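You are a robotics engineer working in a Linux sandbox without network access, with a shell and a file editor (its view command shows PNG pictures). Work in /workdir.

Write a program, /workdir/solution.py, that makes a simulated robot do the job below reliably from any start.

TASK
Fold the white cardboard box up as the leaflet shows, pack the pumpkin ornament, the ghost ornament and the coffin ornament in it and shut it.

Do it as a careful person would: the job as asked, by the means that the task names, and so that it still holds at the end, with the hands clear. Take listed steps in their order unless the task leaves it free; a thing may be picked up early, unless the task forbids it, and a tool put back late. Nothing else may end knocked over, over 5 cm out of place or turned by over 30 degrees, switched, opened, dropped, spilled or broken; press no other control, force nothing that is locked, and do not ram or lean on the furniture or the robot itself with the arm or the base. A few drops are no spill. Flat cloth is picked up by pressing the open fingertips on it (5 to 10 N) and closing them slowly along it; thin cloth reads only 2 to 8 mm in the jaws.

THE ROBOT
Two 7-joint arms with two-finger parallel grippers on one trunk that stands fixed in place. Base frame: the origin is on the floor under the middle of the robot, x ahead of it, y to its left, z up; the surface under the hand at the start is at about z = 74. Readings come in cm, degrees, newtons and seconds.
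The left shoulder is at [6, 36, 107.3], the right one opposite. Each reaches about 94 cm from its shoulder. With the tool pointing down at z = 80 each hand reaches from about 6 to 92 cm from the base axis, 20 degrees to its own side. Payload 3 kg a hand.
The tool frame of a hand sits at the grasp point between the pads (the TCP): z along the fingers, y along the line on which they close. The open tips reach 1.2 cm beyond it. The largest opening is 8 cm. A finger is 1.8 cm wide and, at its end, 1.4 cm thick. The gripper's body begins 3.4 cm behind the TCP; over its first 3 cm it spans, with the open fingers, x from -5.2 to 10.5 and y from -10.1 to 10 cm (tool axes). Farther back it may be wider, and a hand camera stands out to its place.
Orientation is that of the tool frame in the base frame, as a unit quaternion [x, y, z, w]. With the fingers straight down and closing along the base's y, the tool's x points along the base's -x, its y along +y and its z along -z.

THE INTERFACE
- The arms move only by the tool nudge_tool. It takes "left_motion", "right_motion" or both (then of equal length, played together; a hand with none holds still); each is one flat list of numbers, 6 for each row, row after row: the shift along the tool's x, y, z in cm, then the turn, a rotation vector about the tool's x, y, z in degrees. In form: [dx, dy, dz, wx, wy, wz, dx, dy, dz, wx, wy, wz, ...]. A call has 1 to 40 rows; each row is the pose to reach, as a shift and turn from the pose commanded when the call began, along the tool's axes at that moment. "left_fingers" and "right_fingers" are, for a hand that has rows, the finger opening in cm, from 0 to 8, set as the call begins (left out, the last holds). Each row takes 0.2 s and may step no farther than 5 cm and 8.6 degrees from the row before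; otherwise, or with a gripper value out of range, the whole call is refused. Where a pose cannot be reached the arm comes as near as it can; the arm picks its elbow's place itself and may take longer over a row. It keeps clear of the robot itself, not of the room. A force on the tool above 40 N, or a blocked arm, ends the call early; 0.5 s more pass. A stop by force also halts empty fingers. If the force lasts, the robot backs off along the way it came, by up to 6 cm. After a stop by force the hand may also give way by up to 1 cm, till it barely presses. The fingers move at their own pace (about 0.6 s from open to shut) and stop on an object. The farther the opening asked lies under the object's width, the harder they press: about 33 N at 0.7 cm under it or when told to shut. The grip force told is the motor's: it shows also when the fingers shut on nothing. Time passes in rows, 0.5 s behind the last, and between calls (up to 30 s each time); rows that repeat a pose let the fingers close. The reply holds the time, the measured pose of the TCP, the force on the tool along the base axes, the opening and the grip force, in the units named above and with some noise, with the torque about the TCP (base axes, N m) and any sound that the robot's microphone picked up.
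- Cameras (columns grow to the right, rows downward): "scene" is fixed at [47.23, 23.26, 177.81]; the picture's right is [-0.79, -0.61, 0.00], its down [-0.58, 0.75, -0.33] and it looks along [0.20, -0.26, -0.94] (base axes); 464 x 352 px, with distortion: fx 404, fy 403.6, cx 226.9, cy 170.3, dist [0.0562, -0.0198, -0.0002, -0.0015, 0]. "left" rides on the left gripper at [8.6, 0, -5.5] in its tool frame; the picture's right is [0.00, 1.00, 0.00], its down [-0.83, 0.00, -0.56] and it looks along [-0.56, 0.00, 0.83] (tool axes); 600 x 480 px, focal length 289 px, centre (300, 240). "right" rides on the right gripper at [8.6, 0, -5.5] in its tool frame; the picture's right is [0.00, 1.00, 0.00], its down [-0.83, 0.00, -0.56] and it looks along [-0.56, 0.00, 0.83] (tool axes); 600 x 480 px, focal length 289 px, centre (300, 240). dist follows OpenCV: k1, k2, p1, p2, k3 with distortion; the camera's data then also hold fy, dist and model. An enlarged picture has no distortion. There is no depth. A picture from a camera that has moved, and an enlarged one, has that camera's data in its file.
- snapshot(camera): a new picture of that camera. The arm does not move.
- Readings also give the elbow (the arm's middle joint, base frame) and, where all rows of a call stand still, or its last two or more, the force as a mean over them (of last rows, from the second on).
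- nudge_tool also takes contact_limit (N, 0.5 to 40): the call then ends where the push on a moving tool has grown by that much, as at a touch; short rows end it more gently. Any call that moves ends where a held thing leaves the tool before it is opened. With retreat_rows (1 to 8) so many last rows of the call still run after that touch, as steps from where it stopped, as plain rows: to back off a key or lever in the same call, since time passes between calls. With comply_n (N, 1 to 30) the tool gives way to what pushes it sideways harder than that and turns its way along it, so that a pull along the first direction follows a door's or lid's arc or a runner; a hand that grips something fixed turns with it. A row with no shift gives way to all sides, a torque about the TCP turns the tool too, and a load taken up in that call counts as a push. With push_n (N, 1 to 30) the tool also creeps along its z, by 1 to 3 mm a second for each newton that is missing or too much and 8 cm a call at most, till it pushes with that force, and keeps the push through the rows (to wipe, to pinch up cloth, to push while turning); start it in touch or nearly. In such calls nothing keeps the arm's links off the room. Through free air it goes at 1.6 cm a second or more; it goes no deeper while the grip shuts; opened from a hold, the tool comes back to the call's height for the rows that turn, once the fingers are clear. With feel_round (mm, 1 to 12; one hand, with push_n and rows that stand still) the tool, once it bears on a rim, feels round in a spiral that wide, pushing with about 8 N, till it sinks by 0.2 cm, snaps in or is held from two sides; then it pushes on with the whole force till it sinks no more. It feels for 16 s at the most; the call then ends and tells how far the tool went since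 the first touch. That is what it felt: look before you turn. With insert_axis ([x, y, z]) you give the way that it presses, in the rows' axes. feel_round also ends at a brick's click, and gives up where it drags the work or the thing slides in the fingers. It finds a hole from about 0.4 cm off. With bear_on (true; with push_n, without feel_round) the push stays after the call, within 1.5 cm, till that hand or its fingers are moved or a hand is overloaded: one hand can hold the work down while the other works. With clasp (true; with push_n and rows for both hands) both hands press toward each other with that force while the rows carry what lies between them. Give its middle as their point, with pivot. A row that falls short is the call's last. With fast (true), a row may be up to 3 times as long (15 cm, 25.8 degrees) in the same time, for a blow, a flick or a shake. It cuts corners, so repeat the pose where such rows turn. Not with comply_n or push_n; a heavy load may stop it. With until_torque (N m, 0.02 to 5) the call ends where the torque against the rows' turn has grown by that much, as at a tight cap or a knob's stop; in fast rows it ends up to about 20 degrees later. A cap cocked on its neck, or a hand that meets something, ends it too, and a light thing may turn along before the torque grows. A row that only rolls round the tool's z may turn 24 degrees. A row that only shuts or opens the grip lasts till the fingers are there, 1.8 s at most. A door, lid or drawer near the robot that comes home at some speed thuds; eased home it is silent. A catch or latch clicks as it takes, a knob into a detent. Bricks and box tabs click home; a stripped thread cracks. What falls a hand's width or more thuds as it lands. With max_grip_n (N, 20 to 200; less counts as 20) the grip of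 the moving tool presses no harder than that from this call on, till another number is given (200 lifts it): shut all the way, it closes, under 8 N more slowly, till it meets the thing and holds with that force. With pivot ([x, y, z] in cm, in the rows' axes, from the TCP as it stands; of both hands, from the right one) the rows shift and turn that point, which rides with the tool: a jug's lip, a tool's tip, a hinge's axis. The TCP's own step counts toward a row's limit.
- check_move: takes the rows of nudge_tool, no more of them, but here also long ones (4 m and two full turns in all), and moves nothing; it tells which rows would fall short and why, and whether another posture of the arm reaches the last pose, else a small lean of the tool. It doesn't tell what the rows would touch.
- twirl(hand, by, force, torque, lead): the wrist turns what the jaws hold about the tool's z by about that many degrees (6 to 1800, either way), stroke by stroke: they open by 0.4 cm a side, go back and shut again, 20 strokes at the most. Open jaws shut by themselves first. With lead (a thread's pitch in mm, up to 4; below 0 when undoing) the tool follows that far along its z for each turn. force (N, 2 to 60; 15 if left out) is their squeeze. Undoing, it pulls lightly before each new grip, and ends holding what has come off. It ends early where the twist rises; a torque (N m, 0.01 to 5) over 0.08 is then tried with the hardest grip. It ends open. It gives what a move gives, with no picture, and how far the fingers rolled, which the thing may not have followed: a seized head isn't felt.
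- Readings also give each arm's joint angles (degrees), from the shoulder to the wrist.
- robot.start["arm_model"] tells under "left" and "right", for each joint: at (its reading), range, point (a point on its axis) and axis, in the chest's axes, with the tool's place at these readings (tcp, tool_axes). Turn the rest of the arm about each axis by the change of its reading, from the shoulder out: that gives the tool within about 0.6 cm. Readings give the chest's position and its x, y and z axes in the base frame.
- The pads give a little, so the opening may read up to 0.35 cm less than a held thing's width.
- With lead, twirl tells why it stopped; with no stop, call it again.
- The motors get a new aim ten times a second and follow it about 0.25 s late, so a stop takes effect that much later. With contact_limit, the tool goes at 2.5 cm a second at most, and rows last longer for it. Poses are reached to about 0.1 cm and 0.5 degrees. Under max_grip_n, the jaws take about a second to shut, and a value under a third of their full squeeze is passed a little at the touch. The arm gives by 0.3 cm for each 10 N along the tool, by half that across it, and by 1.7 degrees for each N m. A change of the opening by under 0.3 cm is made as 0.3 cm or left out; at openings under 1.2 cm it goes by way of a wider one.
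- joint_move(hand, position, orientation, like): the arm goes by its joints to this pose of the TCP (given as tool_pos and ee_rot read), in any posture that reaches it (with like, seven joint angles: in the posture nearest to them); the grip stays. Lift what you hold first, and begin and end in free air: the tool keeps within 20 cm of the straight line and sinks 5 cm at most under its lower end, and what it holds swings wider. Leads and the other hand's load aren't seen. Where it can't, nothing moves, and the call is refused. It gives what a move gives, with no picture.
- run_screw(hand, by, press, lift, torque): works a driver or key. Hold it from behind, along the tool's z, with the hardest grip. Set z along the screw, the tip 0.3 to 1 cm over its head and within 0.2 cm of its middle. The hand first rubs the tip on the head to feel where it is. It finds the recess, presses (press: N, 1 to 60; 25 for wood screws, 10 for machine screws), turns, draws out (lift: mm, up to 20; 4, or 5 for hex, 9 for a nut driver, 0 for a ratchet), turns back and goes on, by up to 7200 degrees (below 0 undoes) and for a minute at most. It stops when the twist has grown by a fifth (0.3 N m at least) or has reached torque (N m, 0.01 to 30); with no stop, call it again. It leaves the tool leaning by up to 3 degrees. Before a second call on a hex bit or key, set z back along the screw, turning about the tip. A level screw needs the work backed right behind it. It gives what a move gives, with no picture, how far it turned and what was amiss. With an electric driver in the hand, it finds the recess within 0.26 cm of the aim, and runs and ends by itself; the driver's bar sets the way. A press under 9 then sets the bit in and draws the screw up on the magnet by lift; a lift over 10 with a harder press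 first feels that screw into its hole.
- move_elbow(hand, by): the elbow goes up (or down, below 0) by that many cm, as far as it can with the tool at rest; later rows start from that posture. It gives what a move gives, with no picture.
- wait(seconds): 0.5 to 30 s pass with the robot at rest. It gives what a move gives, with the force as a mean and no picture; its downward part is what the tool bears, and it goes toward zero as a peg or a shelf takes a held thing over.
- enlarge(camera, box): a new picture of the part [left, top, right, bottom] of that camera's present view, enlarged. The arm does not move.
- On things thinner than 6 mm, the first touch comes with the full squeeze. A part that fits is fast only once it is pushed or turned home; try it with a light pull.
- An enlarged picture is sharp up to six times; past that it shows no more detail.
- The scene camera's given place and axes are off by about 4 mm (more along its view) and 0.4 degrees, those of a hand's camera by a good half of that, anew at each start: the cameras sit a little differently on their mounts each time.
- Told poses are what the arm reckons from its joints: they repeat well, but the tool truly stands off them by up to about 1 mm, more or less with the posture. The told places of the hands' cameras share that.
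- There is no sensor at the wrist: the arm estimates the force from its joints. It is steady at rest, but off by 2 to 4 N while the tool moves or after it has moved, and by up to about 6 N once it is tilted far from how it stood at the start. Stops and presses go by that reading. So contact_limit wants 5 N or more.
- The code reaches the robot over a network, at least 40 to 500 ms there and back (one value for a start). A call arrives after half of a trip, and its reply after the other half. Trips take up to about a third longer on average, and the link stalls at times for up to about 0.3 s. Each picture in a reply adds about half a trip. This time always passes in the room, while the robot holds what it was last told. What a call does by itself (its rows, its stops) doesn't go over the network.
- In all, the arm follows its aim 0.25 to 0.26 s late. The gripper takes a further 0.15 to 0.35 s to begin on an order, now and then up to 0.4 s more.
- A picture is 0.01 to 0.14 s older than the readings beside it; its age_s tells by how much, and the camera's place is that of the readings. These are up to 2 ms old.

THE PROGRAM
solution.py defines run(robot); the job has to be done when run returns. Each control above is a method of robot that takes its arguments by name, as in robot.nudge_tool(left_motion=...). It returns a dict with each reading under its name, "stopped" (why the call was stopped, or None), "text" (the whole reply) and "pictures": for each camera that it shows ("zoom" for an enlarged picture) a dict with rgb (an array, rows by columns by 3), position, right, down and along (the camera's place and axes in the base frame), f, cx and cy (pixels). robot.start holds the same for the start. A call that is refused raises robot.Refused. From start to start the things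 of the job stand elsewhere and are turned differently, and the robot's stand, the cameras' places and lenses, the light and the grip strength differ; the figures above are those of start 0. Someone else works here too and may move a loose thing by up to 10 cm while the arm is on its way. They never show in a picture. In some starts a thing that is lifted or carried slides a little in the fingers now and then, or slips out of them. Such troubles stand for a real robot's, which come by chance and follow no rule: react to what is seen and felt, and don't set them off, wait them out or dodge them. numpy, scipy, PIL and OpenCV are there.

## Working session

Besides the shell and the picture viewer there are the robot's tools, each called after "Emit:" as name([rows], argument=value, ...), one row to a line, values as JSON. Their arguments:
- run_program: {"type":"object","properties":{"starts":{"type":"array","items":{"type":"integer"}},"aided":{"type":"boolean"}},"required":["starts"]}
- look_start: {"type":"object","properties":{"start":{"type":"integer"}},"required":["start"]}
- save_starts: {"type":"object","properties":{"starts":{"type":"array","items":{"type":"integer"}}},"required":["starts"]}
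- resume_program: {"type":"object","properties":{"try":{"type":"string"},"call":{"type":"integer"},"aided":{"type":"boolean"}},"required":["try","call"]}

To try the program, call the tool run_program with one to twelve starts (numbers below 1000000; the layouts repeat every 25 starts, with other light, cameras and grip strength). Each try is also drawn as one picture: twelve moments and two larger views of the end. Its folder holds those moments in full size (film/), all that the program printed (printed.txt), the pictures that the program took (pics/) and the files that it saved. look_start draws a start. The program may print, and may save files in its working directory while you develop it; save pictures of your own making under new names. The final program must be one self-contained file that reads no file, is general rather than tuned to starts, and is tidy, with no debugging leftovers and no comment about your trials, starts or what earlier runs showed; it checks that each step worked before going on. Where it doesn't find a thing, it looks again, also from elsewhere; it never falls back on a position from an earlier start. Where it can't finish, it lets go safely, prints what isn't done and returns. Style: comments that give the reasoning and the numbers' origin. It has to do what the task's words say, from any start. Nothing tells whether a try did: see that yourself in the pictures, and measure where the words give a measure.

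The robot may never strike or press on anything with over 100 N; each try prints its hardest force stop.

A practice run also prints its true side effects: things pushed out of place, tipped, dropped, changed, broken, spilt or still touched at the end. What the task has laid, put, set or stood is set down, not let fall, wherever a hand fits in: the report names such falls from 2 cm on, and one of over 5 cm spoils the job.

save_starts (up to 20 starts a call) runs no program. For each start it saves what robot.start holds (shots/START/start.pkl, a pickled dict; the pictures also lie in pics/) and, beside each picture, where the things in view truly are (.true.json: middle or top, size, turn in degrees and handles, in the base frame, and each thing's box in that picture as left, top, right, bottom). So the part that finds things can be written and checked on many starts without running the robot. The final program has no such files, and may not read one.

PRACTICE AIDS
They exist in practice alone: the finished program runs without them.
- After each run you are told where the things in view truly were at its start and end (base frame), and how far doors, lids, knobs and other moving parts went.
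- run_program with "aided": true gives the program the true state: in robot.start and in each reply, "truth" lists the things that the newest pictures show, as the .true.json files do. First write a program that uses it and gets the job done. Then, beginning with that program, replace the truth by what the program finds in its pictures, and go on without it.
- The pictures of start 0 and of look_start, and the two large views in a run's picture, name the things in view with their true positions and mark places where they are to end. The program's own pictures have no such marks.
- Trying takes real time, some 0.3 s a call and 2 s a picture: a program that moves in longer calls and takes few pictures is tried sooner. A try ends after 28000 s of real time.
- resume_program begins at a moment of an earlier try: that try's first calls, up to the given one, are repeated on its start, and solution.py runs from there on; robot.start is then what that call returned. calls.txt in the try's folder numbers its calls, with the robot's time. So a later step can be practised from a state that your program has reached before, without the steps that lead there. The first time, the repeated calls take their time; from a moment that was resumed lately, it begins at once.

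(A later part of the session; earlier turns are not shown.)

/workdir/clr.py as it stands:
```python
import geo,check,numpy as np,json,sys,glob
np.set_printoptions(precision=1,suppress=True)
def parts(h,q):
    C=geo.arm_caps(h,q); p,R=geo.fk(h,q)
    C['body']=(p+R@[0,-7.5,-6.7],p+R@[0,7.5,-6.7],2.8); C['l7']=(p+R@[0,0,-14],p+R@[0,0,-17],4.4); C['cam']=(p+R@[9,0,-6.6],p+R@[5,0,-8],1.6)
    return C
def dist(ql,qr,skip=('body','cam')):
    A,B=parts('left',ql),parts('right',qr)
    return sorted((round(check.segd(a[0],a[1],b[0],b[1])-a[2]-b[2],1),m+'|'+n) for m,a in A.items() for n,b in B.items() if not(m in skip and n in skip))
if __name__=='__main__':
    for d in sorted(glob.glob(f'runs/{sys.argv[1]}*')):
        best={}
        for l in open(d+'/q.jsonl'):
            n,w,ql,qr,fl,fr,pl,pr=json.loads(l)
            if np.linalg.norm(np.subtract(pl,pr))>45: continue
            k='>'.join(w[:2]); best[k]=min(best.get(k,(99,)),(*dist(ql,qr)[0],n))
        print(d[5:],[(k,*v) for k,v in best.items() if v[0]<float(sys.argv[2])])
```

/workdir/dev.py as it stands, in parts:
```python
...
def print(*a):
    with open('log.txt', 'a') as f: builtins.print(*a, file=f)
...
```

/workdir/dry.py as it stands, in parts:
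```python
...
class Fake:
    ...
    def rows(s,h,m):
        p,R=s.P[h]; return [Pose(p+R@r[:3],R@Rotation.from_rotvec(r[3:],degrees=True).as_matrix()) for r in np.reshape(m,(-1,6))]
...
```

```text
truly, parts that move: white cardboard box right back ear turns from 90 (shut) to 0 (open) degrees: 0 at the start, -13.5 to 159 on the way, 89.4 at the end; white cardboard box right lid wing turns from 90 (shut) to 0 (open) degrees: 0 at the start, 0 to 161.3 on the way, 94.4 at the end; white cardboard box right side turns from 90 (shut) to 0 (open) degrees: -0 at the start, -0 to 142.6 on the way, 89.6 at the end; white cardboard box back wall turns from 90 (shut) to 0 (open) degrees: -0 at the start, -1.7 to 90.5 on the way, 87.6 at the end; white cardboard box lid flap turns from 90 (shut) to 0 (open) degrees: 0 at the start, 0 to 109.6 on the way, 83.7 at the end; white cardboard box lid turns from 90 (shut) to 0 (open) degrees: 0 at the start, -3.4 to 94.5 on the way, 94.5 at the end; white cardboard box right front ear turns from 90 (shut) to 0 (open) degrees: -0 at the start, -13.3 to 159.1 on the way, 89.6 at the end; white cardboard box left back ear turns from 90 (shut) to 0 (open) degrees: 0 at the start, -12.4 to 157.7 on the way, 89.4 at the end

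start 326: the program ran to its end; ended at 1178 s after 633 calls; force stops 0; side effects: none; picture: runs/087_start326/film.png
truly, at the start (base frame, cm): white cardboard box middle [73.7, 24.6, 74.1], turned 161.0 degrees; pumpkin ornament middle [60.8, -23.4, 75.8], turned -72.0 degrees; white cardboard box inside top [73.7, 24.4, 74.3], turned 161.0 degrees; ghost ornament middle [69.0, -20.7, 75.8], turned -72.0 degrees; coffin ornament middle [77.4, -18.0, 75.8], turned -72.0 degrees; white cardboard box right back ear middle [60.7, 17.8, 74.1], turned to 0.0 degrees (shut 90.0, open 0.0); white cardboard box right lid wing middle [58.3, 7.6, 74.1], turned to 0.0 degrees (shut 90.0, open 0.0); white cardboard box right side middle [64.1, 27.9, 74.1], turned to -0.0 degrees (shut 90.0, open 0.0); white cardboard box back wall middle [70.3, 14.5, 74.1], turned to -0.0 degrees (shut 90.0, open 0.0); white cardboard box lid middle [67.0, 5.0, 74.1], turned to 0.0 degrees (shut 90.0, open 0.0); ornament board middle [69.0, -20.7, 74.4], turned -72.0 degrees; white cardboard box right front ear middle [67.7, 38.0, 74.1], turned to -0.0 degrees (shut 90.0, open 0.0); white cardboard box lid flap middle [63.8, -4.1, 74.1], turned to 0.0 degrees (shut 90.0, open 0.0); white cardboard box left back ear middle [79.8, 11.3, 74.1], turned to 0.0 degrees (shut 90.0, open 0.0); white cardboard box left lid wing middle [75.5, 1.7, 74.1], turned to 0.0 degrees (shut 90.0, open 0.0); pumpkin lid middle [78.6, -36.5, 77.7], turned -90.0 degrees
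truly, at the end (base frame, cm): white cardboard box middle [59.3, 18.9, 74.1], turned -180.0 degrees; pumpkin ornament middle [62.5, 16.7, 75.2], turned -91.0 degrees; white cardboard box inside top [59.3, 18.7, 74.3], turned -180.0 degrees; ghost ornament middle [56.1, 16.2, 75.2], turned -90.0 degrees; coffin ornament middle [57.7, 21.5, 75.2], turned 0.0 degrees; white cardboard box wall top middle [59.2, 26.7, 79.0], turned to 91.5 degrees (shut 90.0, open 0.0); white cardboard box front wall middle [59.2, 27.0, 76.6], turned to 89.5 degrees (shut 90.0, open 0.0); white cardboard box inner wall middle [59.2, 26.4, 76.6], turned to 89.0 degrees (shut 90.0, open 0.0); white cardboard box right side middle [51.6, 18.8, 76.6], turned to 89.6 degrees (shut 90.0, open 0.0); white cardboard box lid flap middle [59.2, 25.9, 76.4], turned to 83.5 degrees (shut 90.0, open 0.0); white cardboard box right lid wing middle [52.2, 18.3, 76.8], turned to 94.5 degrees (shut 90.0, open 0.0); white cardboard box lid middle [59.3, 18.1, 78.7], turned to 94.7 degrees (shut 90.0, open 0.0); white cardboard box right back ear middle [54.4, 11.0, 76.6], turned to 89.4 degrees (shut 90.0, open 0.0); folded orange t-shirt middle [70.6, 54.6, 77.1], turned -89.0 degrees; white cardboard box left lid wing middle [66.3, 18.4, 76.9], turned to 94.8 degrees (shut 90.0, open 0.0); white cardboard box left side middle [66.9, 18.9, 76.6], turned to 89.6 degrees (shut 90.0, open 0.0)
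truly, parts that move: white cardboard box right back ear turns from 90 (shut) to 0 (open) degrees: 0 at the start, -16.2 to 159.6 on the way, 89.4 at the end; white cardboard box right lid wing turns from 90 (shut) to 0 (open) degrees: 0 at the start, 0 to 161.6 on the way, 94.5 at the end; white cardboard box right side turns from 90 (shut) to 0 (open) degrees: -0 at the start, -0 to 143.5 on the way, 89.6 at the end; white cardboard box back wall turns from 90 (shut) to 0 (open) degrees: -0 at the start, -1.7 to 90.5 on the way, 87.6 at the end; white cardboard box lid turns from 90 (shut) to 0 (open) degrees: 0 at the start, -3.3 to 94.7 on the way, 94.7 at the end; white cardboard box right front ear turns from 90 (shut) to 0 (open) degrees: -0 at the start, -15.8 to 158.8 on the way, 89.6 at the end; white cardboard box lid flap turns from 90 (shut) to 0 (open) degrees: 0 at the start, 0 to 108.9 on the way, 83.5 at the end; white cardboard box left back ear turns from 90 (shut) to 0 (open) degrees: 0 at the start, -11.7 to 156.1 on the way, 89.4 at the end

start 327: the program ran to its end; ended at 1350 s after 630 calls; force stops 0; side effects: none; picture: runs/087_start327/film.png
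truly, at the start (base frame, cm): white cardboard box middle [69.1, 23.2, 74.1], turned -180.0 degrees; pumpkin ornament middle [58.4, -17.4, 75.8], turned -107.0 degrees; white cardboard box inside top [69.1, 23.1, 74.3], turned -180.0 degrees; ghost ornament middle [66.6, -19.9, 75.8], turned -107.0 degrees; coffin ornament middle [75.0, -22.4, 75.8], turned -107.0 degrees; white cardboard box right back ear middle [59.0, 12.7, 74.1], turned to 0.0 degrees (shut 90.0, open 0.0); white cardboard box right side middle [58.9, 23.2, 74.1], turned to -0.0 degrees (shut 90.0, open 0.0); white cardboard box back wall middle [69.1, 12.6, 74.1], turned to -0.0 degrees (shut 90.0, open 0.0); white cardboard box right lid wing middle [60.0, 2.2, 74.1], turned to 0.0 degrees (shut 90.0, open 0.0); white cardboard box right front ear middle [58.9, 34.0, 74.1], turned to -0.0 degrees (shut 90.0, open 0.0); white cardboard box lid middle [69.1, 2.5, 74.1], turned to 0.0 degrees (shut 90.0, open 0.0); white cardboard box front wall middle [69.0, 33.9, 74.1], turned to -0.0 degrees (shut 90.0, open 0.0); white cardboard box left back ear middle [79.2, 12.7, 74.1], turned to 0.0 degrees (shut 90.0, open 0.0); white cardboard box left side middle [79.2, 23.2, 74.1], turned to -0.0 degrees (shut 90.0, open 0.0); white cardboard box wall top middle [69.0, 36.7, 74.1], turned to -0.0 degrees (shut 90.0, open 0.0); ornament board middle [66.6, -19.9, 74.4], turned -107.0 degrees
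truly, at the end (base frame, cm): white cardboard box middle [59.0, 20.3, 74.1], turned -180.0 degrees; pumpkin ornament middle [62.2, 18.6, 75.2], turned -90.0 degrees; white cardboard box inside top [59.0, 20.1, 74.3], turned -180.0 degrees; ghost ornament middle [55.8, 17.9, 75.2], turned -90.0 degrees; coffin ornament middle [57.4, 23.2, 75.2], turned 1.0 degrees; white cardboard box wall top middle [59.0, 28.2, 79.0], turned to 91.4 degrees (shut 90.0, open 0.0); white cardboard box front wall middle [59.0, 28.5, 76.6], turned to 89.5 degrees (shut 90.0, open 0.0); white cardboard box right side middle [51.4, 20.3, 76.6], turned to 89.5 degrees (shut 90.0, open 0.0); white cardboard box inner wall middle [59.0, 27.8, 76.6], turned to 89.1 degrees (shut 90.0, open 0.0); white cardboard box right lid wing middle [52.0, 19.8, 76.9], turned to 95.8 degrees (shut 90.0, open 0.0); white cardboard box lid middle [59.0, 19.6, 78.8], turned to 94.3 degrees (shut 90.0, open 0.0); white cardboard box right back ear middle [54.1, 12.4, 76.6], turned to 89.4 degrees (shut 90.0, open 0.0); folded orange t-shirt middle [70.6, 54.5, 77.1], turned -89.0 degrees; white cardboard box left lid wing middle [66.1, 19.9, 76.9], turned to 95.0 degrees (shut 90.0, open 0.0); white cardboard box left side middle [66.7, 20.3, 76.6], turned to 89.5 degrees (shut 90.0, open 0.0); white cardboard box back wall middle [59.0, 12.0, 76.6], turned to 87.6 degrees (shut 90.0, open 0.0)
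truly, parts that move: white cardboard box right back ear turns from 90 (shut) to 0 (open) degrees: 0 at the start, -15.9 to 156 on the way, 89.4 at the end; white cardboard box right side turns from 90 (shut) to 0 (open) degrees: -0 at the start, -0 to 143.4 on the way, 89.5 at the end; white cardboard box back wall turns from 90 (shut) to 0 (open) degrees: -0 at the start, -0.2 to 90.5 on the way, 87.6 at the end; white cardboard box right lid wing turns from 90 (shut) to 0 (open) degrees: 0 at the start, 0 to 165 on the way, 95.8 at the end; white cardboard box right front ear turns from 90 (shut) to 0 (open) degrees: -0 at the start, -15.2 to 158.9 on the way, 89.6 at the end; white cardboard box lid turns from 90 (shut) to 0 (open) degrees: 0 at the start, -3.3 to 94.3 on the way, 94.3 at the end; white cardboard box front wall turns from 90 (shut) to 0 (open) degrees: -0 at the start, -0 to 90.6 on the way, 89.5 at the end; white cardboard box left back ear turns from 90 (shut) to 0 (open) degrees: 0 at the start, -11.8 to 156.6 on the way, 89.4 at the end

start 328: the program ran to its end; ended at 1211 s after 632 calls; force stops 0; side effects: none; picture: runs/087_start328/film.png
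truly, at the start (base frame, cm): white cardboard box middle [72.1, 22.9, 74.1], turned 167.0 degrees; pumpkin ornament middle [58.2, -18.2, 75.8], turned -101.0 degrees; white cardboard box inside top [72.1, 22.8, 74.3], turned 167.0 degrees; ghost ornament middle [66.7, -19.9, 75.8], turned -101.0 degrees; coffin ornament middle [75.3, -21.6, 75.8], turned -101.0 degrees; ornament board middle [66.7, -19.9, 74.4], turned -101.0 degrees; white cardboard box lid flap middle [65.3, -6.6, 74.1], turned to 0.0 degrees (shut 90.0, open 0.0); white cardboard box right side middle [62.3, 25.2, 74.1], turned to -0.0 degrees (shut 90.0, open 0.0); white cardboard box right front ear middle [64.7, 35.7, 74.1], turned to -0.0 degrees (shut 90.0, open 0.0); white cardboard box right back ear middle [59.9, 14.9, 74.1], turned to 0.0 degrees (shut 90.0, open 0.0); white cardboard box right lid wing middle [58.5, 4.5, 74.1], turned to 0.0 degrees (shut 90.0, open 0.0); white cardboard box front wall middle [74.5, 33.3, 74.1], turned to -0.0 degrees (shut 90.0, open 0.0); white cardboard box lid middle [67.5, 2.7, 74.1], turned to 0.0 degrees (shut 90.0, open 0.0); white cardboard box wall top middle [75.1, 36.0, 74.1], turned to -0.0 degrees (shut 90.0, open 0.0); pumpkin lid middle [78.6, -36.5, 77.7], turned -90.0 degrees; white cardboard box inner wall middle [75.8, 38.7, 74.1], turned to 0.0 degrees (shut 90.0, open 0.0)
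truly, at the end (base frame, cm): white cardboard box middle [59.0, 19.3, 74.1], turned -180.0 degrees; pumpkin ornament middle [62.1, 17.3, 75.2], turned -85.0 degrees; white cardboard box inside top [59.0, 19.2, 74.3], turned -180.0 degrees; ghost ornament middle [55.7, 16.8, 75.2], turned -89.0 degrees; coffin ornament middle [57.1, 22.1, 75.2], turned -2.0 degrees; white cardboard box wall top middle [59.0, 27.2, 79.1], turned to 90.3 degrees (shut 90.0, open 0.0); white cardboard box front wall middle [59.0, 27.5, 76.6], turned to 89.5 degrees (shut 90.0, open 0.0); white cardboard box inner wall middle [59.0, 26.9, 76.6], turned to 90.2 degrees (shut 90.0, open 0.0); white cardboard box right side middle [51.4, 19.3, 76.6], turned to 89.5 degrees (shut 90.0, open 0.0); white cardboard box right lid wing middle [52.0, 18.9, 76.9], turned to 94.7 degrees (shut 90.0, open 0.0); white cardboard box lid middle [59.0, 18.6, 78.8], turned to 94.4 degrees (shut 90.0, open 0.0); white cardboard box right back ear middle [54.1, 11.5, 76.6], turned to 89.5 degrees (shut 90.0, open 0.0); folded orange t-shirt middle [70.6, 54.6, 77.1], turned -89.0 degrees; white cardboard box left lid wing middle [66.1, 18.9, 76.9], turned to 95.1 degrees (shut 90.0, open 0.0); white cardboard box left side middle [66.7, 19.4, 76.6], turned to 89.5 degrees (shut 90.0, open 0.0); white cardboard box back wall middle [59.0, 11.1, 76.6], turned to 87.6 degrees (shut 90.0, open 0.0)
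truly, parts that move: white cardboard box lid flap turns from 90 (shut) to 0 (open) degrees: 0 at the start, 0 to 110.1 on the way, 83.8 at the end; white cardboard box right side turns from 90 (shut) to 0 (open) degrees: -0 at the start, -0 to 143.5 on the way, 89.5 at the end; white cardboard box right front ear turns from 90 (shut) to 0 (open) degrees: -0 at the start, -16 to 159.1 on the way, 89.6 at the end; white cardboard box right back ear turns from 90 (shut) to 0 (open) degrees: 0 at the start, -16.3 to 159.7 on the way, 89.5 at the end; white cardboard box right lid wing turns from 90 (shut) to 0 (open) degrees: 0 at the start, 0 to 162.5 on the way, 94.7 at the end; white cardboard box front wall turns from 90 (shut) to 0 (open) degrees: -0 at the start, -0 to 90.6 on the way, 89.5 at the end; white cardboard box lid turns from 90 (shut) to 0 (open) degrees: 0 at the start, -3.3 to 94.4 on the way, 94.4 at the end; white cardboard box wall top turns from 90 (shut) to 0 (open) degrees: -0 at the start, -0 to 90.3 on the way, 90.3 at the end

start 329: the program ran to its end; ended at 1382 s after 702 calls; force stops 0; side effects: none; picture: runs/087_start329/film.png
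truly, at the start (base frame, cm): white cardboard box middle [71.7, 18.3, 74.1], turned 173.0 degrees; pumpkin ornament middle [60.1, -21.9, 75.8], turned -80.0 degrees; white cardboard box inside top [71.6, 18.1, 74.3], turned 173.0 degrees; ghost ornament middle [68.5, -20.4, 75.8], turned -80.0 degrees; coffin ornament middle [77.2, -19.0, 75.8], turned -80.0 degrees; white cardboard box right side middle [61.6, 19.5, 74.1], turned to -0.0 degrees (shut 90.0, open 0.0); white cardboard box right front ear middle [62.9, 30.1, 74.1], turned to -0.0 degrees (shut 90.0, open 0.0); ornament board middle [68.5, -20.4, 74.4], turned -80.0 degrees; white cardboard box right back ear middle [60.4, 9.0, 74.1], turned to 0.0 degrees (shut 90.0, open 0.0); white cardboard box front wall middle [73.0, 28.8, 74.1], turned to -0.0 degrees (shut 90.0, open 0.0); white cardboard box wall top middle [73.3, 31.6, 74.1], turned to -0.0 degrees (shut 90.0, open 0.0); white cardboard box back wall middle [70.4, 7.7, 74.1], turned to -0.0 degrees (shut 90.0, open 0.0); pumpkin lid middle [78.6, -36.5, 77.7], turned -90.0 degrees; white cardboard box inner wall middle [73.6, 34.3, 74.1], turned to 0.0 degrees (shut 90.0, open 0.0); white cardboard box lid flap middle [68.0, -11.9, 74.1], turned to 0.0 degrees (shut 90.0, open 0.0); white cardboard box left side middle [81.7, 17.0, 74.1], turned to -0.0 degrees (shut 90.0, open 0.0)
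truly, at the end (base frame, cm): white cardboard box middle [58.9, 18.0, 74.1], turned 180.0 degrees; pumpkin ornament middle [62.3, 15.9, 75.2], turned -89.0 degrees; white cardboard box inside top [58.9, 17.8, 74.3], turned 180.0 degrees; ghost ornament middle [55.7, 15.6, 75.2], turned -93.0 degrees; coffin ornament middle [57.2, 21.0, 75.2], turned 1.0 degrees; white cardboard box wall top middle [58.9, 25.9, 79.0], turned to 91.2 degrees (shut 90.0, open 0.0); white cardboard box front wall middle [58.9, 26.2, 76.6], turned to 89.5 degrees (shut 90.0, open 0.0); white cardboard box inner wall middle [58.9, 25.5, 76.6], turned to 89.4 degrees (shut 90.0, open 0.0); white cardboard box right side middle [51.3, 18.0, 76.6], turned to 89.5 degrees (shut 90.0, open 0.0); white cardboard box right lid wing middle [51.9, 17.6, 76.9], turned to 95.5 degrees (shut 90.0, open 0.0); white cardboard box lid middle [58.9, 17.3, 78.8], turned to 94.2 degrees (shut 90.0, open 0.0); folded orange t-shirt middle [70.6, 54.5, 77.1], turned -89.0 degrees; white cardboard box right back ear middle [54.0, 10.2, 76.6], turned to 89.4 degrees (shut 90.0, open 0.0); white cardboard box left lid wing middle [65.9, 17.5, 76.9], turned to 95.9 degrees (shut 90.0, open 0.0); folded orange t-shirt middle [71.6, 54.9, 75.0], turned -91.0 degrees; white cardboard box left side middle [66.6, 18.0, 76.6], turned to 89.5 degrees (shut 90.0, open 0.0)
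truly, parts that move: white cardboard box right side turns from 90 (shut) to 0 (open) degrees: -0 at the start, -0 to 143.7 on the way, 89.5 at the end; white cardboard box right front ear turns from 90 (shut) to 0 (open) degrees: -0 at the start, -16.4 to 159.7 on the way, 89.6 at the end; white cardboard box right back ear turns from 90 (shut) to 0 (open) degrees: 0 at the start, -16.7 to 159.7 on the way, 89.4 at the end; white cardboard box front wall turns from 90 (shut) to 0 (open) degrees: -0 at the start, -0 to 90.6 on the way, 89.5 at the end; white cardboard box wall top turns from 90 (shut) to 0 (open) degrees: -0 at the start, -0 to 97.4 on the way, 91.2 at the end; white cardboard box back wall turns from 90 (shut) to 0 (open) degrees: -0 at the start, -1.7 to 90.5 on the way, 87.6 at the end; white cardboard box inner wall turns from 90 (shut) to 0 (open) degrees: 0 at the start, 0 to 106.3 on the way, 89.4 at the end; white cardboard box lid flap turns from 90 (shut) to 0 (open) degrees: 0 at the start, 0 to 111.8 on the way, 83.9 at the end

start 330: the program ran to its end; ended at 1402 s after 627 calls; force stops 0; side effects: none; picture: runs/087_start330/film.png
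truly, at the start (base frame, cm): white cardboard box middle [69.8, 8.2, 74.1], turned -169.0 degrees; pumpkin ornament middle [58.4, -28.7, 75.8], turned -103.0 degrees; white cardboard box inside top [69.8, 8.0, 74.3], turned -169.0 degrees; ghost ornament middle [66.7, -30.6, 75.8], turned -103.0 degrees; coffin ornament middle [75.3, -32.6, 75.8], turned -103.0 degrees; white cardboard box right front ear middle [57.8, 16.7, 74.1], turned to -0.0 degrees (shut 90.0, open 0.0); white cardboard box right side middle [59.9, 6.2, 74.1], turned to -0.0 degrees (shut 90.0, open 0.0); white cardboard box front wall middle [67.7, 18.6, 74.1], turned to -0.0 degrees (shut 90.0, open 0.0); white cardboard box right back ear middle [62.0, -4.2, 74.1], turned to 0.0 degrees (shut 90.0, open 0.0); white cardboard box wall top middle [67.2, 21.3, 74.1], turned to -0.0 degrees (shut 90.0, open 0.0); white cardboard box inner wall middle [66.6, 24.0, 74.1], turned to 0.0 degrees (shut 90.0, open 0.0); ornament board middle [66.7, -30.6, 74.4], turned -103.0 degrees; white cardboard box back wall middle [71.9, -2.2, 74.1], turned to -0.0 degrees (shut 90.0, open 0.0); white cardboard box left front ear middle [77.6, 20.7, 74.1], turned to -0.0 degrees (shut 90.0, open 0.0); white cardboard box left side middle [79.7, 10.2, 74.1], turned to -0.0 degrees (shut 90.0, open 0.0); white cardboard box right lid wing middle [65.0, -14.2, 74.1], turned to 0.0 degrees (shut 90.0, open 0.0)
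truly, at the end (base frame, cm): white cardboard box middle [63.5, 9.2, 74.1], turned -180.0 degrees; pumpkin ornament middle [66.7, 7.2, 75.2], turned -87.0 degrees; white cardboard box inside top [63.5, 9.0, 74.3], turned -180.0 degrees; ghost ornament middle [60.2, 6.5, 75.2], turned -90.0 degrees; coffin ornament middle [61.7, 11.9, 75.2], turned -2.0 degrees; ornament board middle [66.7, -30.6, 74.4], turned -103.0 degrees; folded orange t-shirt middle [70.6, 44.6, 77.1], turned -89.0 degrees; white cardboard box wall top middle [63.4, 17.0, 79.1], turned to 89.9 degrees (shut 90.0, open 0.0); folded orange t-shirt middle [71.6, 45.0, 75.0], turned -91.0 degrees; white cardboard box front wall middle [63.4, 17.3, 76.6], turned to 89.5 degrees (shut 90.0, open 0.0); white cardboard box inner wall middle [63.5, 16.7, 76.6], turned to 90.7 degrees (shut 90.0, open 0.0); white cardboard box lid flap middle [63.5, 16.2, 76.5], turned to 83.6 degrees (shut 90.0, open 0.0); white cardboard box right side middle [55.8, 9.1, 76.6], turned to 89.6 degrees (shut 90.0, open 0.0); white cardboard box right lid wing middle [56.5, 8.7, 76.9], turned to 95.1 degrees (shut 90.0, open 0.0)
truly, parts that move: white cardboard box right front ear turns from 90 (shut) to 0 (open) degrees: -0 at the start, -14.7 to 159.1 on the way, 89.6 at the end; white cardboard box right side turns from 90 (shut) to 0 (open) degrees: -0 at the start, -0 to 143.2 on the way, 89.6 at the end; white cardboard box front wall turns from 90 (shut) to 0 (open) degrees: -0 at the start, -0 to 90.6 on the way, 89.5 at the end; white cardboard box right back ear turns from 90 (shut) to 0 (open) degrees: 0 at the start, -14.9 to 156.8 on the way, 89.4 at the end; white cardboard box wall top turns from 90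 (shut) to 0 (open) degrees: -0 at the start, -0 to 89.9 on the way, 89.9 at the end; white cardboard box inner wall turns from 90 (shut) to 0 (open) degrees: 0 at the start, 0 to 110.7 on the way, 90.7 at the end; white cardboard box back wall turns from 90 (shut) to 0 (open) degrees: -0 at the start, -0.8 to 90.5 on the way, 87.6 at the end; white cardboard box left front ear turns from 90 (shut) to 0 (open) degrees: -0 at the start, -11.5 to 158.6 on the way, 89.6 at the end
```

```bash
cd /workdir && python3 rep.py 087 2>&1 | cut -c1-200 | head -90; python3 clr.py 087 5 2>&1 | cut -c1-200 | head -30
```

```text
## 283 | DONE end [629] t1336 box(59,18,-180) FW=90 BW=88 lid=94 flap=84 fw=94 nw=96
   [78] look l s0.71 (66.7,21.1,167) e[-0. 0.02 0.56] NS=85/85
   [287] level_top
   [287] seat_tabs
   [325] look l s0.86 (63.7,22.2,-179) e[-0.1 0.03 0.29] BW=35/90 lid=2/-0
   [348] look l s0.83 (63.8,22.2,-178) e[-0.08 0.02 1.07] BW=0/1 lid=1/-2
   [469] set_down
   [505] set_down
   [541] set_down
   [588] swing_lid_over
   [605] look r s0.88 (59.0,18.1,-180) e[ 0.18 -0.14 0.34] BW=87/88 lid=93/94 flap=37/86
   [621] look r s0.89 (59.0,18.1,-180) e[ 0.17 -0.14 0.32] BW=87/88 lid=93/94 flap=39/84
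## 290 | DONE end [636] t1247 box(62,14,-180) FW=90 BW=88 lid=95 flap=84 fw=94 nw=95
   [83] look l s0.71 (65.1,12.4,156) e[0.11 0.01 0.22] NS=84/85
   [267] STOP stopped in row 3 (left hand): the held thing left the tool
   [276] STOP stopped in row 6 (left hand): the held thing left the tool
   [293] level_top
   [293] seat_tabs
   [331] look l s0.91 (63.7,19.8,-180) e[ 0.05 -0.07 0.2 ] BW=36/-2 lid=1/-0
   [475] set_down
   [512] set_down
   [549] set_down
   [595] swing_lid_over
   [612] look r s0.83 (62.6,13.9,-180) e[ 0.1 -0.09 0. ] WT=88/83 IW=91/96 BW=87/88 lid=93/94 flap=36/85
   [623] level_top
   [628] look r s0.81 (62.6,13.9,-180) e[ 0.06 -0.11 0.07] BW=87/88 lid=92/95 flap=36/84
## 292 | DONE end [726] t1410 box(64,9,-179) FW=90 BW=88 lid=94 flap=84 fw=96 nw=95
   [49] right hand would fall short: row 2 (row 2: the arm is stretched; short by 2.4 cm and 0.0 degrees; no clear posture reaches the last pose from here; it does with the 
   [75] lift_edge
   [79] bend_inward
   Trying to raise the sides: the near side did not stay bent
   at expect < raise_side < raise_sides {'l': array([ 38. , 41.38, 100.03]), 'r': array([ 38.04, -41.39, 99.99])}
   [131] right hand would fall short: row 2 (row 2: the arm is stretched; short by 2.4 cm and 0.0 degrees; no clear posture reaches the last pose from here; it does with the
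   [348] STOP stopped in row 1 (left hand): the held thing left the tool
   [367] STOP stopped in row 4 (left hand): the held thing left the tool
   [384] level_top
   [384] seat_tabs
   [422] look l s0.91 (63.6,19.5,-179) e[-0.03 0.01 -0.27] BW=36/0 lid=1/-0
   [565] set_down
   [601] set_down
   [638] set_down
   [702] look r s0.81 (63.7,9.2,-179) e[-0.01 0.02 0.17] WT=88/82 IW=91/98 BW=87/88 lid=94/94 flap=28/86
   [713] level_top
   [718] look r s0.85 (63.7,9.2,-179) e[0.03 0.03 0.12] BW=87/88 lid=93/94 flap=36/84
## 325 | DONE end [749] t1396 box(60,17,-180) FW=90 BW=88 lid=94 flap=84 fw=94 nw=94
   [219] STOP stopped in row 3 (left hand): the force on the tool passed its limit at 40 N; the commanded pose is now the mea
   Trying to lock the front wall: stopped in row 3 (left hand): the force on the tool passed its limit at 40 N
   at move < work < square_sides < lock_front_wall off[0.5 0.1] FS=90 NS=90 {'l': array([60.64, 28.13, 80.09]), 'r': array([60.76, 17.17, 78.61])}
   [279] square_sides
   [330] STOP stopped in row 7 (left hand): the held thing left the tool
   [347] level_top
   [347] seat_tabs
   [385] look l s0.92 (63.5,20.9,-180) e[-0.02 0.01 0.34] BW=36/-2 lid=0/-0
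   [529] set_down
   Trying to pack the ghost: the fingers did not get the ghost
   at take < carry < pack {'l': array([59.71, 50.09, 94.55]), 'r': array([ 69.63, -21.06, 76.9 ])}
   [624] set_down
   [661] set_down
   [708] swing_lid_over
   [725] look r s0.71 (59.7,17.2,-180) e[-0.06 0.07 0.06] WT=88/82 IW=91/97 BW=87/88 lid=94/94 flap=36/85 8s
   [736] level_top
   [741] look r s0.81 (59.7,17.1,-180) e[-0.08 0.03 0.01] BW=87/88 lid=93/94 flap=36/84
## 326 | DONE end [633] t1178 box(59,19,-180) FW=90 BW=88 lid=95 flap=84 fw=95 nw=94
   [241] lift_edge WT=6 IW=7
   [271] STOP stopped in row 4 (left hand): the held thing left the tool
   [289] level_top
   [289] seat_tabs
   [327] look l s0.90 (63.6,22.7,-180) e[-0.06 -0.09 -0.65] BW=38/-2 lid=-1/-0
   [470] set_down
   [507] set_down
   [544] set_down
   [592] swing_lid_over
   [609] look r s0.85 (58.8,18.8,-180) e[-0.49 -0.01 0.21] BW=86/88 lid=92/94 flap=43/85
   [625] look r s0.89 (59.1,18.8,-180) e[-0.22 -0.14 0.21] BW=87/88 lid=92/95 flap=36/84
## 327 | DONE end [630] t1350 box(59,20,-180) FW=90 BW=88 lid=94 flap=84 fw=95 nw=96
   [258] STOP stopped in row 4 (left hand): the held thing left the tool
   [289] level_top
   [289] seat_tabs
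   [327] look l s0.90 (63.6,24.1,-179) e[ 0.04 -0.18 0.59] BW=37/-0 lid=1/-0
   [363] look r s1.00 (63.7,23.8,-179) e[-0. -0.28 -0.14] lid=0/0
   [469] set_down
   [589] swing_lid_over
   [606] look r s0.79 (59.1,20.1,-180) e[ 0.09 -0.25 0.33] BW=87/88 lid=93/94 flap=36/86 11s
   [622] look r s0.76 (59.0,20.1,-180) e[ 0.03 -0.24 0.32] BW=87/88 lid=93/94 flap=39/84 10s
## 328 | DONE end [632] t1211 box(59,19,-180) FW=90 BW=88 lid=94 flap=84 fw=95 nw=95
   [99] look l s0.87 (61.0,19.8,180) e[-0.01 -0.28 -0.21]
   [280] look l s0.91 (61.0,19.4,-180) e[-0.04 -0.17 -0.56] FW=90/90 WT=88/80 IW=91/99
   [326] look l s0.90 (63.4,23.1,180) e[-0.08 -0.14 -0.33] BW=37/90 lid=-0/-0
   [591] swing_lid_over
   [608] look r s0.81 (58.9,19.2,-180) e[-0.08 -0.06 0.03] WT=88/81 IW=91/98 BW=86/88 lid=95/94 flap=30/86
087_start283 [('fold_ears>fold_ear', np.float64(3.9), 'cam|l7', 193), ('fold_lid_panels>fold_wing', np.float64(4.3), 'wrist|cam', 396)]
087_start290 [('fold_ears>fold_ear', np.float64(3.9), 'cam|l7', 197), ('fold_lid_panels>fold_wing', np.float64(4.4), 'wrist|cam', 402)]
087_start292 [('fold_ears>fold_ear', np.float64(3.8), 'cam|l7', 280), ('fold_lid_panels>fold_wing', np.float64(4.4), 'wrist|cam', 493)]
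087_start325 [('fold_ears>fold_ear', np.float64(3.8), 'l7|cam', 160), ('lock_front_wall>raise_front_wall', np.float64(4.9), 'cam|l7', 300), ('fold_lid_panels>fold_wing', np.float64(4.6), 'wrist|cam', 
087_start326 [('fold_ears>fold_ear', np.float64(4.0), 'cam|l7', 193), ('lock_front_wall>raise_front_wall', np.float64(4.9), 'cam|l7', 247), ('fold_lid_panels>fold_wing', np.float64(4.5), 'wrist|cam', 
087_start327 [('fold_ears>fold_ear', np.float64(4.0), 'l7|cam', 166), ('fold_lid_panels>fold_wing', np.float64(4.4), 'wrist|cam', 397)]
087_start328 [('fold_ears>fold_ear', np.float64(3.9), 'cam|l7', 195), ('fold_lid_panels>fold_wing', np.float64(4.5), 'wrist|cam', 396)]
087_start329 [('raise_sides>raise_side', np.float64(4.8), 'cam|wrist', 77), ('fold_ears>fold_ear', np.float64(3.8), 'l7|cam', 166), ('lock_front_wall>raise_front_wall', np.float64(4.8), 'cam|l7', 246)
087_start330 [('raise_sides>raise_side', np.float64(4.5), 'cam|wrist', 75), ('fold_ears>fold_ear', np.float64(4.0), 'cam|l7', 190), ('fold_lid_panels>fold_wing', np.float64(4.4), 'wrist|cam', 391)]
087_start338 [('raise_sides>raise_side', np.float64(4.4), 'cam|wrist', 76), ('fold_ears>fold_ear', np.float64(3.9), 'cam|l7', 166), ('fold_lid_panels>fold_wing', np.float64(3.9), 'cam|wrist', 396)]
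087_start345 [('fold_ears>fold_ear', np.float64(3.9), 'cam|l7', 161), ('lock_front_wall>raise_front_wall', np.float64(4.8), 'l7|cam', 247), ('lock_front_wall>roll_front_wall', np.float64(4.9), 'l7|bod
087_start347 [('raise_sides>raise_side', np.float64(4.6), 'cam|wrist', 75), ('fold_ears>fold_ear', np.float64(3.9), 'cam|l7', 158), ('lock_front_wall>raise_front_wall', np.float64(4.7), 'l7|cam', 245)
```

```bash
cd /workdir && for d in runs/087_start*; do echo "$d: $(grep -c . $d/log.txt) $(grep -h 'Trying\|Not done\|The box is' $d/log.txt | tr '\n' '|' | cut -c1-330)"; tail -1 $d/log.txt; done; echo; sed -n 1,22p runs/087_start292/log.txt | cut -c1-170; echo; grep -n -B8 -A6 "Trying" runs/087_start325/log.txt | cut -c1-170; echo; grep -n -B12 -A14 "Trying" runs/087_start329/log.txt | cut -c1-170
```

```text
runs/087_start283: 109 The box is folded, packed and shut.|
end [629] t1336 box(59,18,-180) FW=90 BW=88 lid=94 flap=84 fw=94 nw=96
runs/087_start290: 111 The box is folded, packed and shut.|
end [636] t1247 box(62,14,-180) FW=90 BW=88 lid=95 flap=84 fw=94 nw=95
runs/087_start292: 124 Trying to raise the sides: the near side did not stay bent|The box is folded, packed and shut.|
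end [726] t1410 box(64,9,-179) FW=90 BW=88 lid=94 flap=84 fw=96 nw=95
runs/087_start325: 123 Trying to lock the front wall: stopped in row 3 (left hand): the force on the tool passed its limit at 40 N (the readings are from after the stop); the commanded pose is now the measured one|Trying to pack the ghost: the fingers did not get the ghost|The box is folded, packed and shut.|
end [749] t1396 box(60,17,-180) FW=90 BW=88 lid=94 flap=84 fw=94 nw=94
runs/087_start326: 110 The box is folded, packed and shut.|
end [633] t1178 box(59,19,-180) FW=90 BW=88 lid=95 flap=84 fw=95 nw=94
runs/087_start327: 110 The box is folded, packed and shut.|
end [630] t1350 box(59,20,-180) FW=90 BW=88 lid=94 flap=84 fw=95 nw=96
runs/087_start328: 109 The box is folded, packed and shut.|
end [632] t1211 box(59,19,-180) FW=90 BW=88 lid=94 flap=84 fw=95 nw=95
runs/087_start329: 120 Trying to pack the ghost: stopped in row 5 (right hand): the held thing left the tool; the commanded pose is now the measured one|The box is folded, packed and shut.|
end [702] t1382 box(59,18,-180) FW=90 BW=88 lid=94 flap=84 fw=96 nw=96
runs/087_start330: 109 The box is folded, packed and shut.|
end [627] t1402 box(64,9,-180) FW=90 BW=88 lid=94 flap=84 fw=96 nw=95
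runs/087_start338: 108 The box is folded, packed and shut.|
end [618] t1198 box(64,1,0) FW=90 BW=88 lid=94 flap=84 fw=94 nw=93
runs/087_start345: 110 The box is folded, packed and shut.|
end [623] t1254 box(64,-3,0) FW=90 BW=88 lid=94 flap=84 fw=94 nw=92
runs/087_start347: 109 The box is folded, packed and shut.|
end [620] t1447 box(64,-3,0) FW=90 BW=88 lid=94 flap=84 fw=96 nw=96

  [48] look l s0.97 (64.7,13.9,-148) e[-0.05 -0.01  0.74]
== [48] raise_sides[] t82 strip[-23.75  32.75]
  [49] right hand would fall short: row 2 (row 2: the arm is stretched; short by 2.4 cm and 0.0 degrees; no clear posture reaches the last pose from here; it does with th
  [57] press lag[ 0.19 -0.    0.98] F25 
  [60] look r s1.00 (64.8,13.9,-148) e[ 0.01 -0.    0.72]
  [70] feel z75.83 
  [75] lift_edge 
  [79] bend_inward 
  [84] look r s0.99 (64.8,13.9,-148) e[-0.03  0.04  0.73] NS=0/0
Trying to raise the sides: the near side did not stay bent
   at expect < raise_side < raise_sides  {'l': array([ 38.  ,  41.38, 100.03]), 'r': array([ 38.04, -41.39,  99.99])}
  [130] look l s0.97 (64.8,13.9,-148) e[-0.05 -0.01  0.76] NS=0/0
== [130] raise_sides[] t235 strip[-23.75  32.75]
  [131] right hand would fall short: row 2 (row 2: the arm is stretched; short by 2.4 cm and 0.0 degrees; no clear posture reaches the last pose from here; it does with t
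  [140] press lag[ 0.35 -0.06  1.12] F27 
  [143] look r s1.00 (64.8,13.9,-148) e[ 0.02 -0.    0.72]
  [153] feel z75.85 
  [159] lift_edge NS=17
  [163] bend_inward NS=85 NFE=-6 NBE=-6
  [168] look r s0.73 (64.9,14.0,-148) e[ 0.05  0.01 -0.14] NS=85/85
  [187] look l s0.85 (60.9,10.2,-180) e[-0.05 -0.08  0.29]
  [199] press lag[0.32 0.22 1.16] F26 

22-== [175] fold_ears[-1] t338
23-  [185] press lag[0.19 0.1  1.09] F19 off[ 0.  -0.2]
24-  [189] look l s0.90 (60.7,20.2,-180) e[-0.06  0.04  0.38]
25-  [195] fold_ear FS=82 FFE=89
26-  [202] fold_ear NFE=91
27-  [208] look l s0.86 (60.7,20.2,-180) e[-0.08  0.03  0.44] FFE=90/89 NFE=92/91
28-== [208] lock_front_wall[] t408
29-  [219] STOP stopped in row 3 (left hand): the force on the tool passed its limit at 40 N (the readings are from after the stop); the commanded pose is now the mea
30:Trying to lock the front wall: stopped in row 3 (left hand): the force on the tool passed its limit at 40 N (the readings are from after the stop); the commanded pose 
31-   at move < work < square_sides < lock_front_wall off[0.5 0.1] FS=90 NS=90 {'l': array([60.64, 28.13, 80.09]), 'r': array([60.76, 17.17, 78.61])}
32-  [261] look l s0.86 (61.6,20.4,179) e[-0.06  0.04 -0.18]
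33-== [261] lock_front_wall[] t506
34-  [278] press lag[0.19 0.18 1.32] F24 FFE=87 NFE=88
35-  [279] square_sides 
36-  [283] look l s0.82 (61.6,20.3,179) e[-0.04 -0.06 -0.16]
--
80-  [518] look l s0.93 (59.7,17.1,180) e[-0.1  -0.02 -0.04] WT=88/83 IW=91/96 lid=-0/-1
81-  [526] feel z76.32 
82-  [529] set_down 
83-  [534] pumpkin s0.81 [62.9  15.18] -90 [63.0, 15.0, 75.2] -93.0 0
84-== [534] pack['ghost'] t1024
85-  [540] ghost s0.87 [ 69.83 -20.83] -98 [69.5, -21.1, 75.8] -94.0 0
86-  [544] ghost s0.90 [ 69.63 -20.93] -94 [69.5, -21.1, 75.8] -94.0 0
87-  [549] feel z76.11 
88:Trying to pack the ghost: the fingers did not get the ghost
89-   at take < carry < pack  {'l': array([59.71, 50.09, 94.55]), 'r': array([ 69.63, -21.06,  76.9 ])}
90-  [593] look l s0.87 (59.8,17.1,-180) e[0.03 0.03 0.  ] WT=88/83 IW=91/96 lid=0/-1
91-== [593] pack['ghost'] t1122
92-  [598] ghost s0.89 [ 64.67 -21.  ] -94 [64.5, -21.1, 75.8] -94.0 0
93-  [602] ghost s0.88 [ 64.67 -21.  ] -94 [64.5, -21.1, 75.8] -94.0 0
94-  [607] feel z76.11 

73-  [450] take w5.04 
74-  [454] look l s0.90 (58.8,18.0,180) e[-0.06 -0.07 -0.21] lid=-1/-0
75-  [462] feel z76.14 
76-  [465] set_down 
77-  [470] pumpkin s0.79 [62.23 15.92] -90 [62.3, 15.9, 75.2] -89.0 0
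78-== [470] pack['ghost'] t955
79-  [476] ghost s0.89 [ 68.67 -20.33] -82 [68.5, -20.4, 75.8] -80.0 0
80-  [480] ghost s0.85 [ 68.67 -20.33] -82 [68.5, -20.4, 75.8] -80.0 0
81-  [484] feel z76.21 
82-  [486] take w3.81 
83-  [490] look l s0.88 (58.8,18.0,180) e[-0.06 -0.08 -0.35] lid=-1/-0
84-  [492] STOP stopped in row 5 (right hand): the held thing left the tool; the commanded pose is now the measured one
85:Trying to pack the ghost: stopped in row 5 (right hand): the held thing left the tool; the commanded pose is now the measured one
86-   at move < carry < pack  {'l': array([59.07, 51.09, 94.39]), 'r': array([ 68.73, -20.57,  81.59])}
87-  [534] look l s0.81 (58.9,18.1,180) e[ 0.01 -0.04 -0.23] lid=0/-0
88-== [534] pack['ghost'] t1062
89-  [539] ghost s0.90 [ 68.33 -20.33] -82 [68.1, -20.5, 75.8] -84.0 0
90-  [543] ghost s0.84 [ 68.13 -20.33] -82 [68.1, -20.5, 75.8] -84.0 0
91-  [548] feel z76.18 
92-  [550] take w3.81 
93-  [554] look l s0.90 (58.8,18.0,180) e[-0.08 -0.08 -0.3 ] lid=0/-0
94-  [568] feel z76.30 
95-  [571] set_down 
96-  [576] ghost s0.61 [55.71 15.73] -94 [55.6, 15.6, 75.2] -93.0 0
97-== [576] pack['coffin'] t1129
98-  [582] coffin s0.74 [ 77.17 -18.83] -78 [77.2, -19.0, 75.8] -80.0 0
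99-  [586] coffin s0.81 [ 77.27 -18.93] -82 [77.2, -19.0, 75.8] -80.0 0
```

```bash
cd /workdir && cat > /tmp/sq.py <<'E'
import json,glob,sys,numpy as np
for run in sys.argv[1:]:
  for d in sorted(glob.glob(f'runs/{run}_*')):
    try: Q=[json.loads(l) for l in open(d+'/q.jsonl')]
    except: continue
    q=[x for x in Q if x[1][:2]==['lock_front_wall','square_sides'] and 'palm_over' not in x[1] and 'station' not in x[1]]
    left = q[0][6][1]>15 and abs(q[0][6][2]-80.7)<1 or True
    h=0 if abs(q[1][6][2]-79.9)<abs(q[1][7][2]-79.9) else 1
    print(d[5:], 'LR'[h], ' '.join(f"[{x[0]}]F{np.round(x[4+h]).astype(int).tolist()}z{x[6+h][2]:.2f}".replace(' ','') for x in q[1:4]), 'j3',q[1][2+h][2])
E
python3 /tmp/sq.py 081 087 | cut -c1-200; grep -E "^ *21[6-9] " runs/087_start325/calls.txt | cut -c1-300
```

```text
081_start270 R [212]F[-1,0,0]z80.67 [213]F[1,0,4]z80.13 [214]F[0,0,6]z79.92 j3 45.0
081_start272 R [212]F[0,-2,0]z80.78 [213]F[0,-2,5]z80.11 [214]F[0,-2,6]z79.91 j3 42.0
081_start275 L [212]F[1,-1,0]z80.74 [213]F[-2,0,13]z80.43 [214]F[-1,0,8]z80.03 j3 -0.8
081_start276 L [212]F[1,0,2]z80.78 [213]F[1,0,9]z80.27 [214]F[0,-1,8]z79.93 j3 -9.9
081_start277 L [215]F[1,2,0]z80.73 [216]F[-3,2,11]z80.33 [217]F[-1,2,8]z79.92 j3 25.4
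081_start278 L [213]F[0,0,1]z80.68 [214]F[0,1,9]z80.10 [215]F[1,1,7]z79.95 j3 17.1
081_start279 L [214]F[1,-1,0]z80.76 [215]F[-2,-1,13]z80.49 [216]F[-1,-1,8]z80.03 j3 -9.8
081_start280 L [212]F[0,-1,0]z80.78 [213]F[0,-2,5]z80.11 [214]F[-2,-1,6]z79.89 j3 -5.9
081_start281 L [213]F[0,0,2]z80.78 [214]F[-3,0,10]z80.36 [215]F[-3,-1,8]z79.93 j3 -6.3
081_start282 L [214]F[0,1,1]z80.73 [215]F[0,1,7]z80.13 [216]F[-2,2,8]z79.93 j3 31.3
081_start284 L [213]F[1,-1,1]z80.70 [214]F[3,-1,12]z80.28 [215]F[2,0,9]z79.96 j3 45.7
081_start288 R [213]F[0,1,2]z80.74 [214]F[-3,1,11]z80.32 [215]F[-1,2,8]z79.89 j3 44.8
087_start283 L [217]F[0,0,0]z80.68 [218]F[-5,1,13]z80.27 [219]F[-2,1,11]z79.92 j3 28.3
087_start290 L [221]F[-2,0,2]z80.75 [222]F[-6,-1,14]z80.29 [223]F[-3,0,11]z79.99 j3 29.4
087_start292 L [304]F[-1,0,-2]z80.73 [305]F[-4,1,8]z80.26 [306]F[-3,2,6]z79.92 j3 28.4
087_start325 L [217]F[-1,-2,0]z80.74 [218]F[-4,-1,10]z80.22 [219]F[0,-2,2]z80.09 j3 28.8
087_start326 L [217]F[2,-1,2]z80.68 [218]F[-2,-1,15]z80.43 [219]F[-1,0,10]z79.96 j3 29.4
087_start327 L [217]F[0,-1,1]z80.75 [218]F[-3,0,12]z80.34 [219]F[-1,-1,9]z79.96 j3 29.2
087_start328 L [219]F[-1,-1,1]z80.76 [220]F[-4,-1,13]z80.34 [221]F[-3,-1,10]z79.95 j3 29.2
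087_start329 L [216]F[-2,0,1]z80.76 [217]F[-4,1,11]z80.41 [218]F[-4,2,8]z80.01 j3 28.5
087_start330 L [214]F[0,-1,0]z80.76 [215]F[0,-1,7]z80.12 [216]F[-2,-1,7]z79.96 j3 28.7
087_start338 R [216]F[0,-1,1]z80.75 [217]F[-2,0,10]z80.37 [218]F[-2,0,7]z79.99 j3 23.4
087_start345 R [218]F[-1,-1,0]z80.75 [219]F[-4,-2,10]z80.46 [220]F[-4,-1,5]z80.03 j3 23.6
087_start347 R [215]F[0,-2,1]z80.78 [216]F[0,-2,7]z80.16 [217]F[-1,-2,7]z79.97 j3 23.4
216 422.9 s nudge_tool
217 425.1 s nudge_tool
218 427.0 s nudge_tool
219 428.1 s nudge_tool
```

```bash
cd /workdir && python3 - <<'E'
import json,numpy as np
Q=[json.loads(l) for l in open('runs/087_start292/q.jsonl')]
for x in Q:
    if 66<=x[0]<=75 or 149<=x[0]<=159: print(x[0],x[1][-1],np.round(x[5]).tolist(),x[7])
E
python3 - <<'E'
import json,glob,numpy as np
# biggest force per step over the batch
from collections import defaultdict
M=defaultdict(list)
for d in sorted(glob.glob('/workdir/runs/087_*')):
    m=defaultdict(float)
    for l in open(d+'/q.jsonl'):
        x=json.loads(l); k='>'.join(x[1][:2]); m[k]=max(m[k],np.linalg.norm(x[4]),np.linalg.norm(x[5]))
    for k,v in m.items(): M[k].append(v)
for k,v in M.items():
    if max(v)>29: print(k,np.round(sorted(v)[::-1][:5]).tolist())
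E
```

```text
66 bend_inward [-1.0, 0.0, -0.0] [48.82, 11.86, 75.0]
67 bend_inward [-0.0, -0.0, -2.0] [50.76, 13.07, 76.87]
68 bend_inward [0.0, -2.0, -0.0] [50.77, 13.05, 76.18]
69 bend_inward [0.0, 0.0, -0.0] [50.76, 13.1, 75.93]
70 bend_inward [-1.0, -1.0, 6.0] [50.74, 13.09, 75.83]
71 bend_inward [1.0, -0.0, -1.0] [48.85, 11.89, 76.57]
72 bend_inward [-0.0, -0.0, 1.0] [48.84, 11.89, 75.67]
73 bend_inward [-22.0, -16.0, 9.0] [49.05, 12.05, 75.61]
74 bend_inward [-1.0, -1.0, -1.0] [51.02, 13.26, 78.85]
75 bend_inward [1.0, -1.0, -2.0] [47.75, 11.18, 79.01]
149 bend_inward [1.0, 1.0, 0.0] [48.81, 11.88, 74.99]
150 bend_inward [0.0, -0.0, 0.0] [50.73, 13.05, 76.85]
151 bend_inward [0.0, -0.0, 0.0] [50.8, 13.04, 76.22]
152 bend_inward [0.0, 0.0, 0.0] [50.72, 13.03, 75.92]
153 bend_inward [-1.0, -0.0, 5.0] [50.74, 13.04, 75.85]
154 bend_inward [3.0, -0.0, -2.0] [48.89, 11.88, 76.59]
155 bend_inward [1.0, -0.0, 1.0] [48.86, 11.88, 75.62]
156 bend_inward [-4.0, -5.0, 2.0] [49.6, 12.4, 75.63]
157 bend_inward [-4.0, -6.0, 3.0] [49.61, 12.41, 75.63]
158 bend_inward [-8.0, -7.0, 3.0] [50.78, 13.13, 78.86]
159 bend_inward [0.0, 1.0, -1.0] [47.73, 11.26, 79.01]
raise_sides>raise_side [31.0, 31.0, 31.0, 31.0, 31.0]
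lock_front_wall>seat_tabs [30.0, 30.0, 30.0, 30.0, 29.0]
fold_lid_panels>hold_down [31.0, 30.0, 29.0, 27.0, 27.0]
fold_lid_panels>look [31.0, 30.0, 30.0, 29.0, 27.0]
fold_lid_panels>fold_wing [33.0, 31.0, 30.0, 30.0, 30.0]
fold_lid_panels>fold_flap [30.0, 29.0, 29.0, 29.0, 28.0]
shut>level_top [31.0, 30.0, 30.0, 29.0, 29.0]
```

```bash
cd /workdir && cat > /tmp/rim.py <<'E'
import json,glob,sys,numpy as np
# rim cases: in bend_inward the hand rises again after feeling nothing
for d in sorted(glob.glob('runs/0[5-8]*_*')):
    if int(d[5:8])<57: continue
    try: Q=[json.loads(l) for l in open(d+'/q.jsonl')]
    except: continue
    for h in (0,1):
        for i in range(3,len(Q)-9):
            if 'bend_inward' not in Q[i][1]: continue
            z=[x[6+h][2] for x in Q[i:i+9]]
            if z[0]<75.3 and 1.5<z[1]-z[0]<2.3 and 0.5<z[1]-z[2]<0.9:
                j=i+2
                while Q[j+1][6+h][2]<Q[j][6+h][2]+0.1: j+=1
                on=Q[j]; rows=Q[j+2:j+6]
                print(d[5:],Q[i][1][0][:6],f'felt z{on[6+h][2]:.2f} F{on[4+h][2]:.0f} x{rows[0][6+h][0]:.1f} dz{rows[0][6+h][2]-on[6+h][2]:.2f} |',' '.join(f'F{np.hypot(*r[4+h][:2]):.0f},{r[4+h][2]:.0f} d{np.hypot(*(np.array(r[6+h][:2])-rows[0][6+h][:2])):.2f} dz{r[6+h][2]-on[6+h][2]:.2f};' for r in rows[1:3]))
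E
python3 /tmp/rim.py | cut -c1-170
```

```text
057_start115 raise_ felt z75.74 F7 x48.8 dz-0.17 | F12,4 d0.92 dz-0.15; F15,6 d0.95 dz-0.15;
057_start121 raise_ felt z75.78 F8 x46.5 dz-0.20 | F10,5 d0.88 dz-0.16; F10,-0 d2.24 dz3.03;
065_start215 raise_ felt z75.79 F6 x48.8 dz-0.20 | F10,3 d0.90 dz-0.19; F11,2 d2.28 dz2.96;
065_start221 raise_ felt z75.80 F6 x46.5 dz-0.18 | F6,2 d0.93 dz-0.19; F10,5 d0.98 dz-0.19;
083_start292 raise_ felt z75.87 F5 x48.9 dz-0.18 | F9,3 d0.87 dz-0.18; F12,4 d0.89 dz-0.18;
087_start290 raise_ felt z75.86 F10 x48.9 dz-0.16 | F10,5 d0.87 dz-0.21; F13,4 d2.23 dz2.95;
087_start292 raise_ felt z75.83 F6 x48.8 dz-0.16 | F27,9 d0.26 dz-0.22; F2,-1 d2.57 dz3.02;
087_start292 raise_ felt z75.85 F5 x48.9 dz-0.23 | F6,2 d0.90 dz-0.22; F7,3 d0.92 dz-0.22;
```

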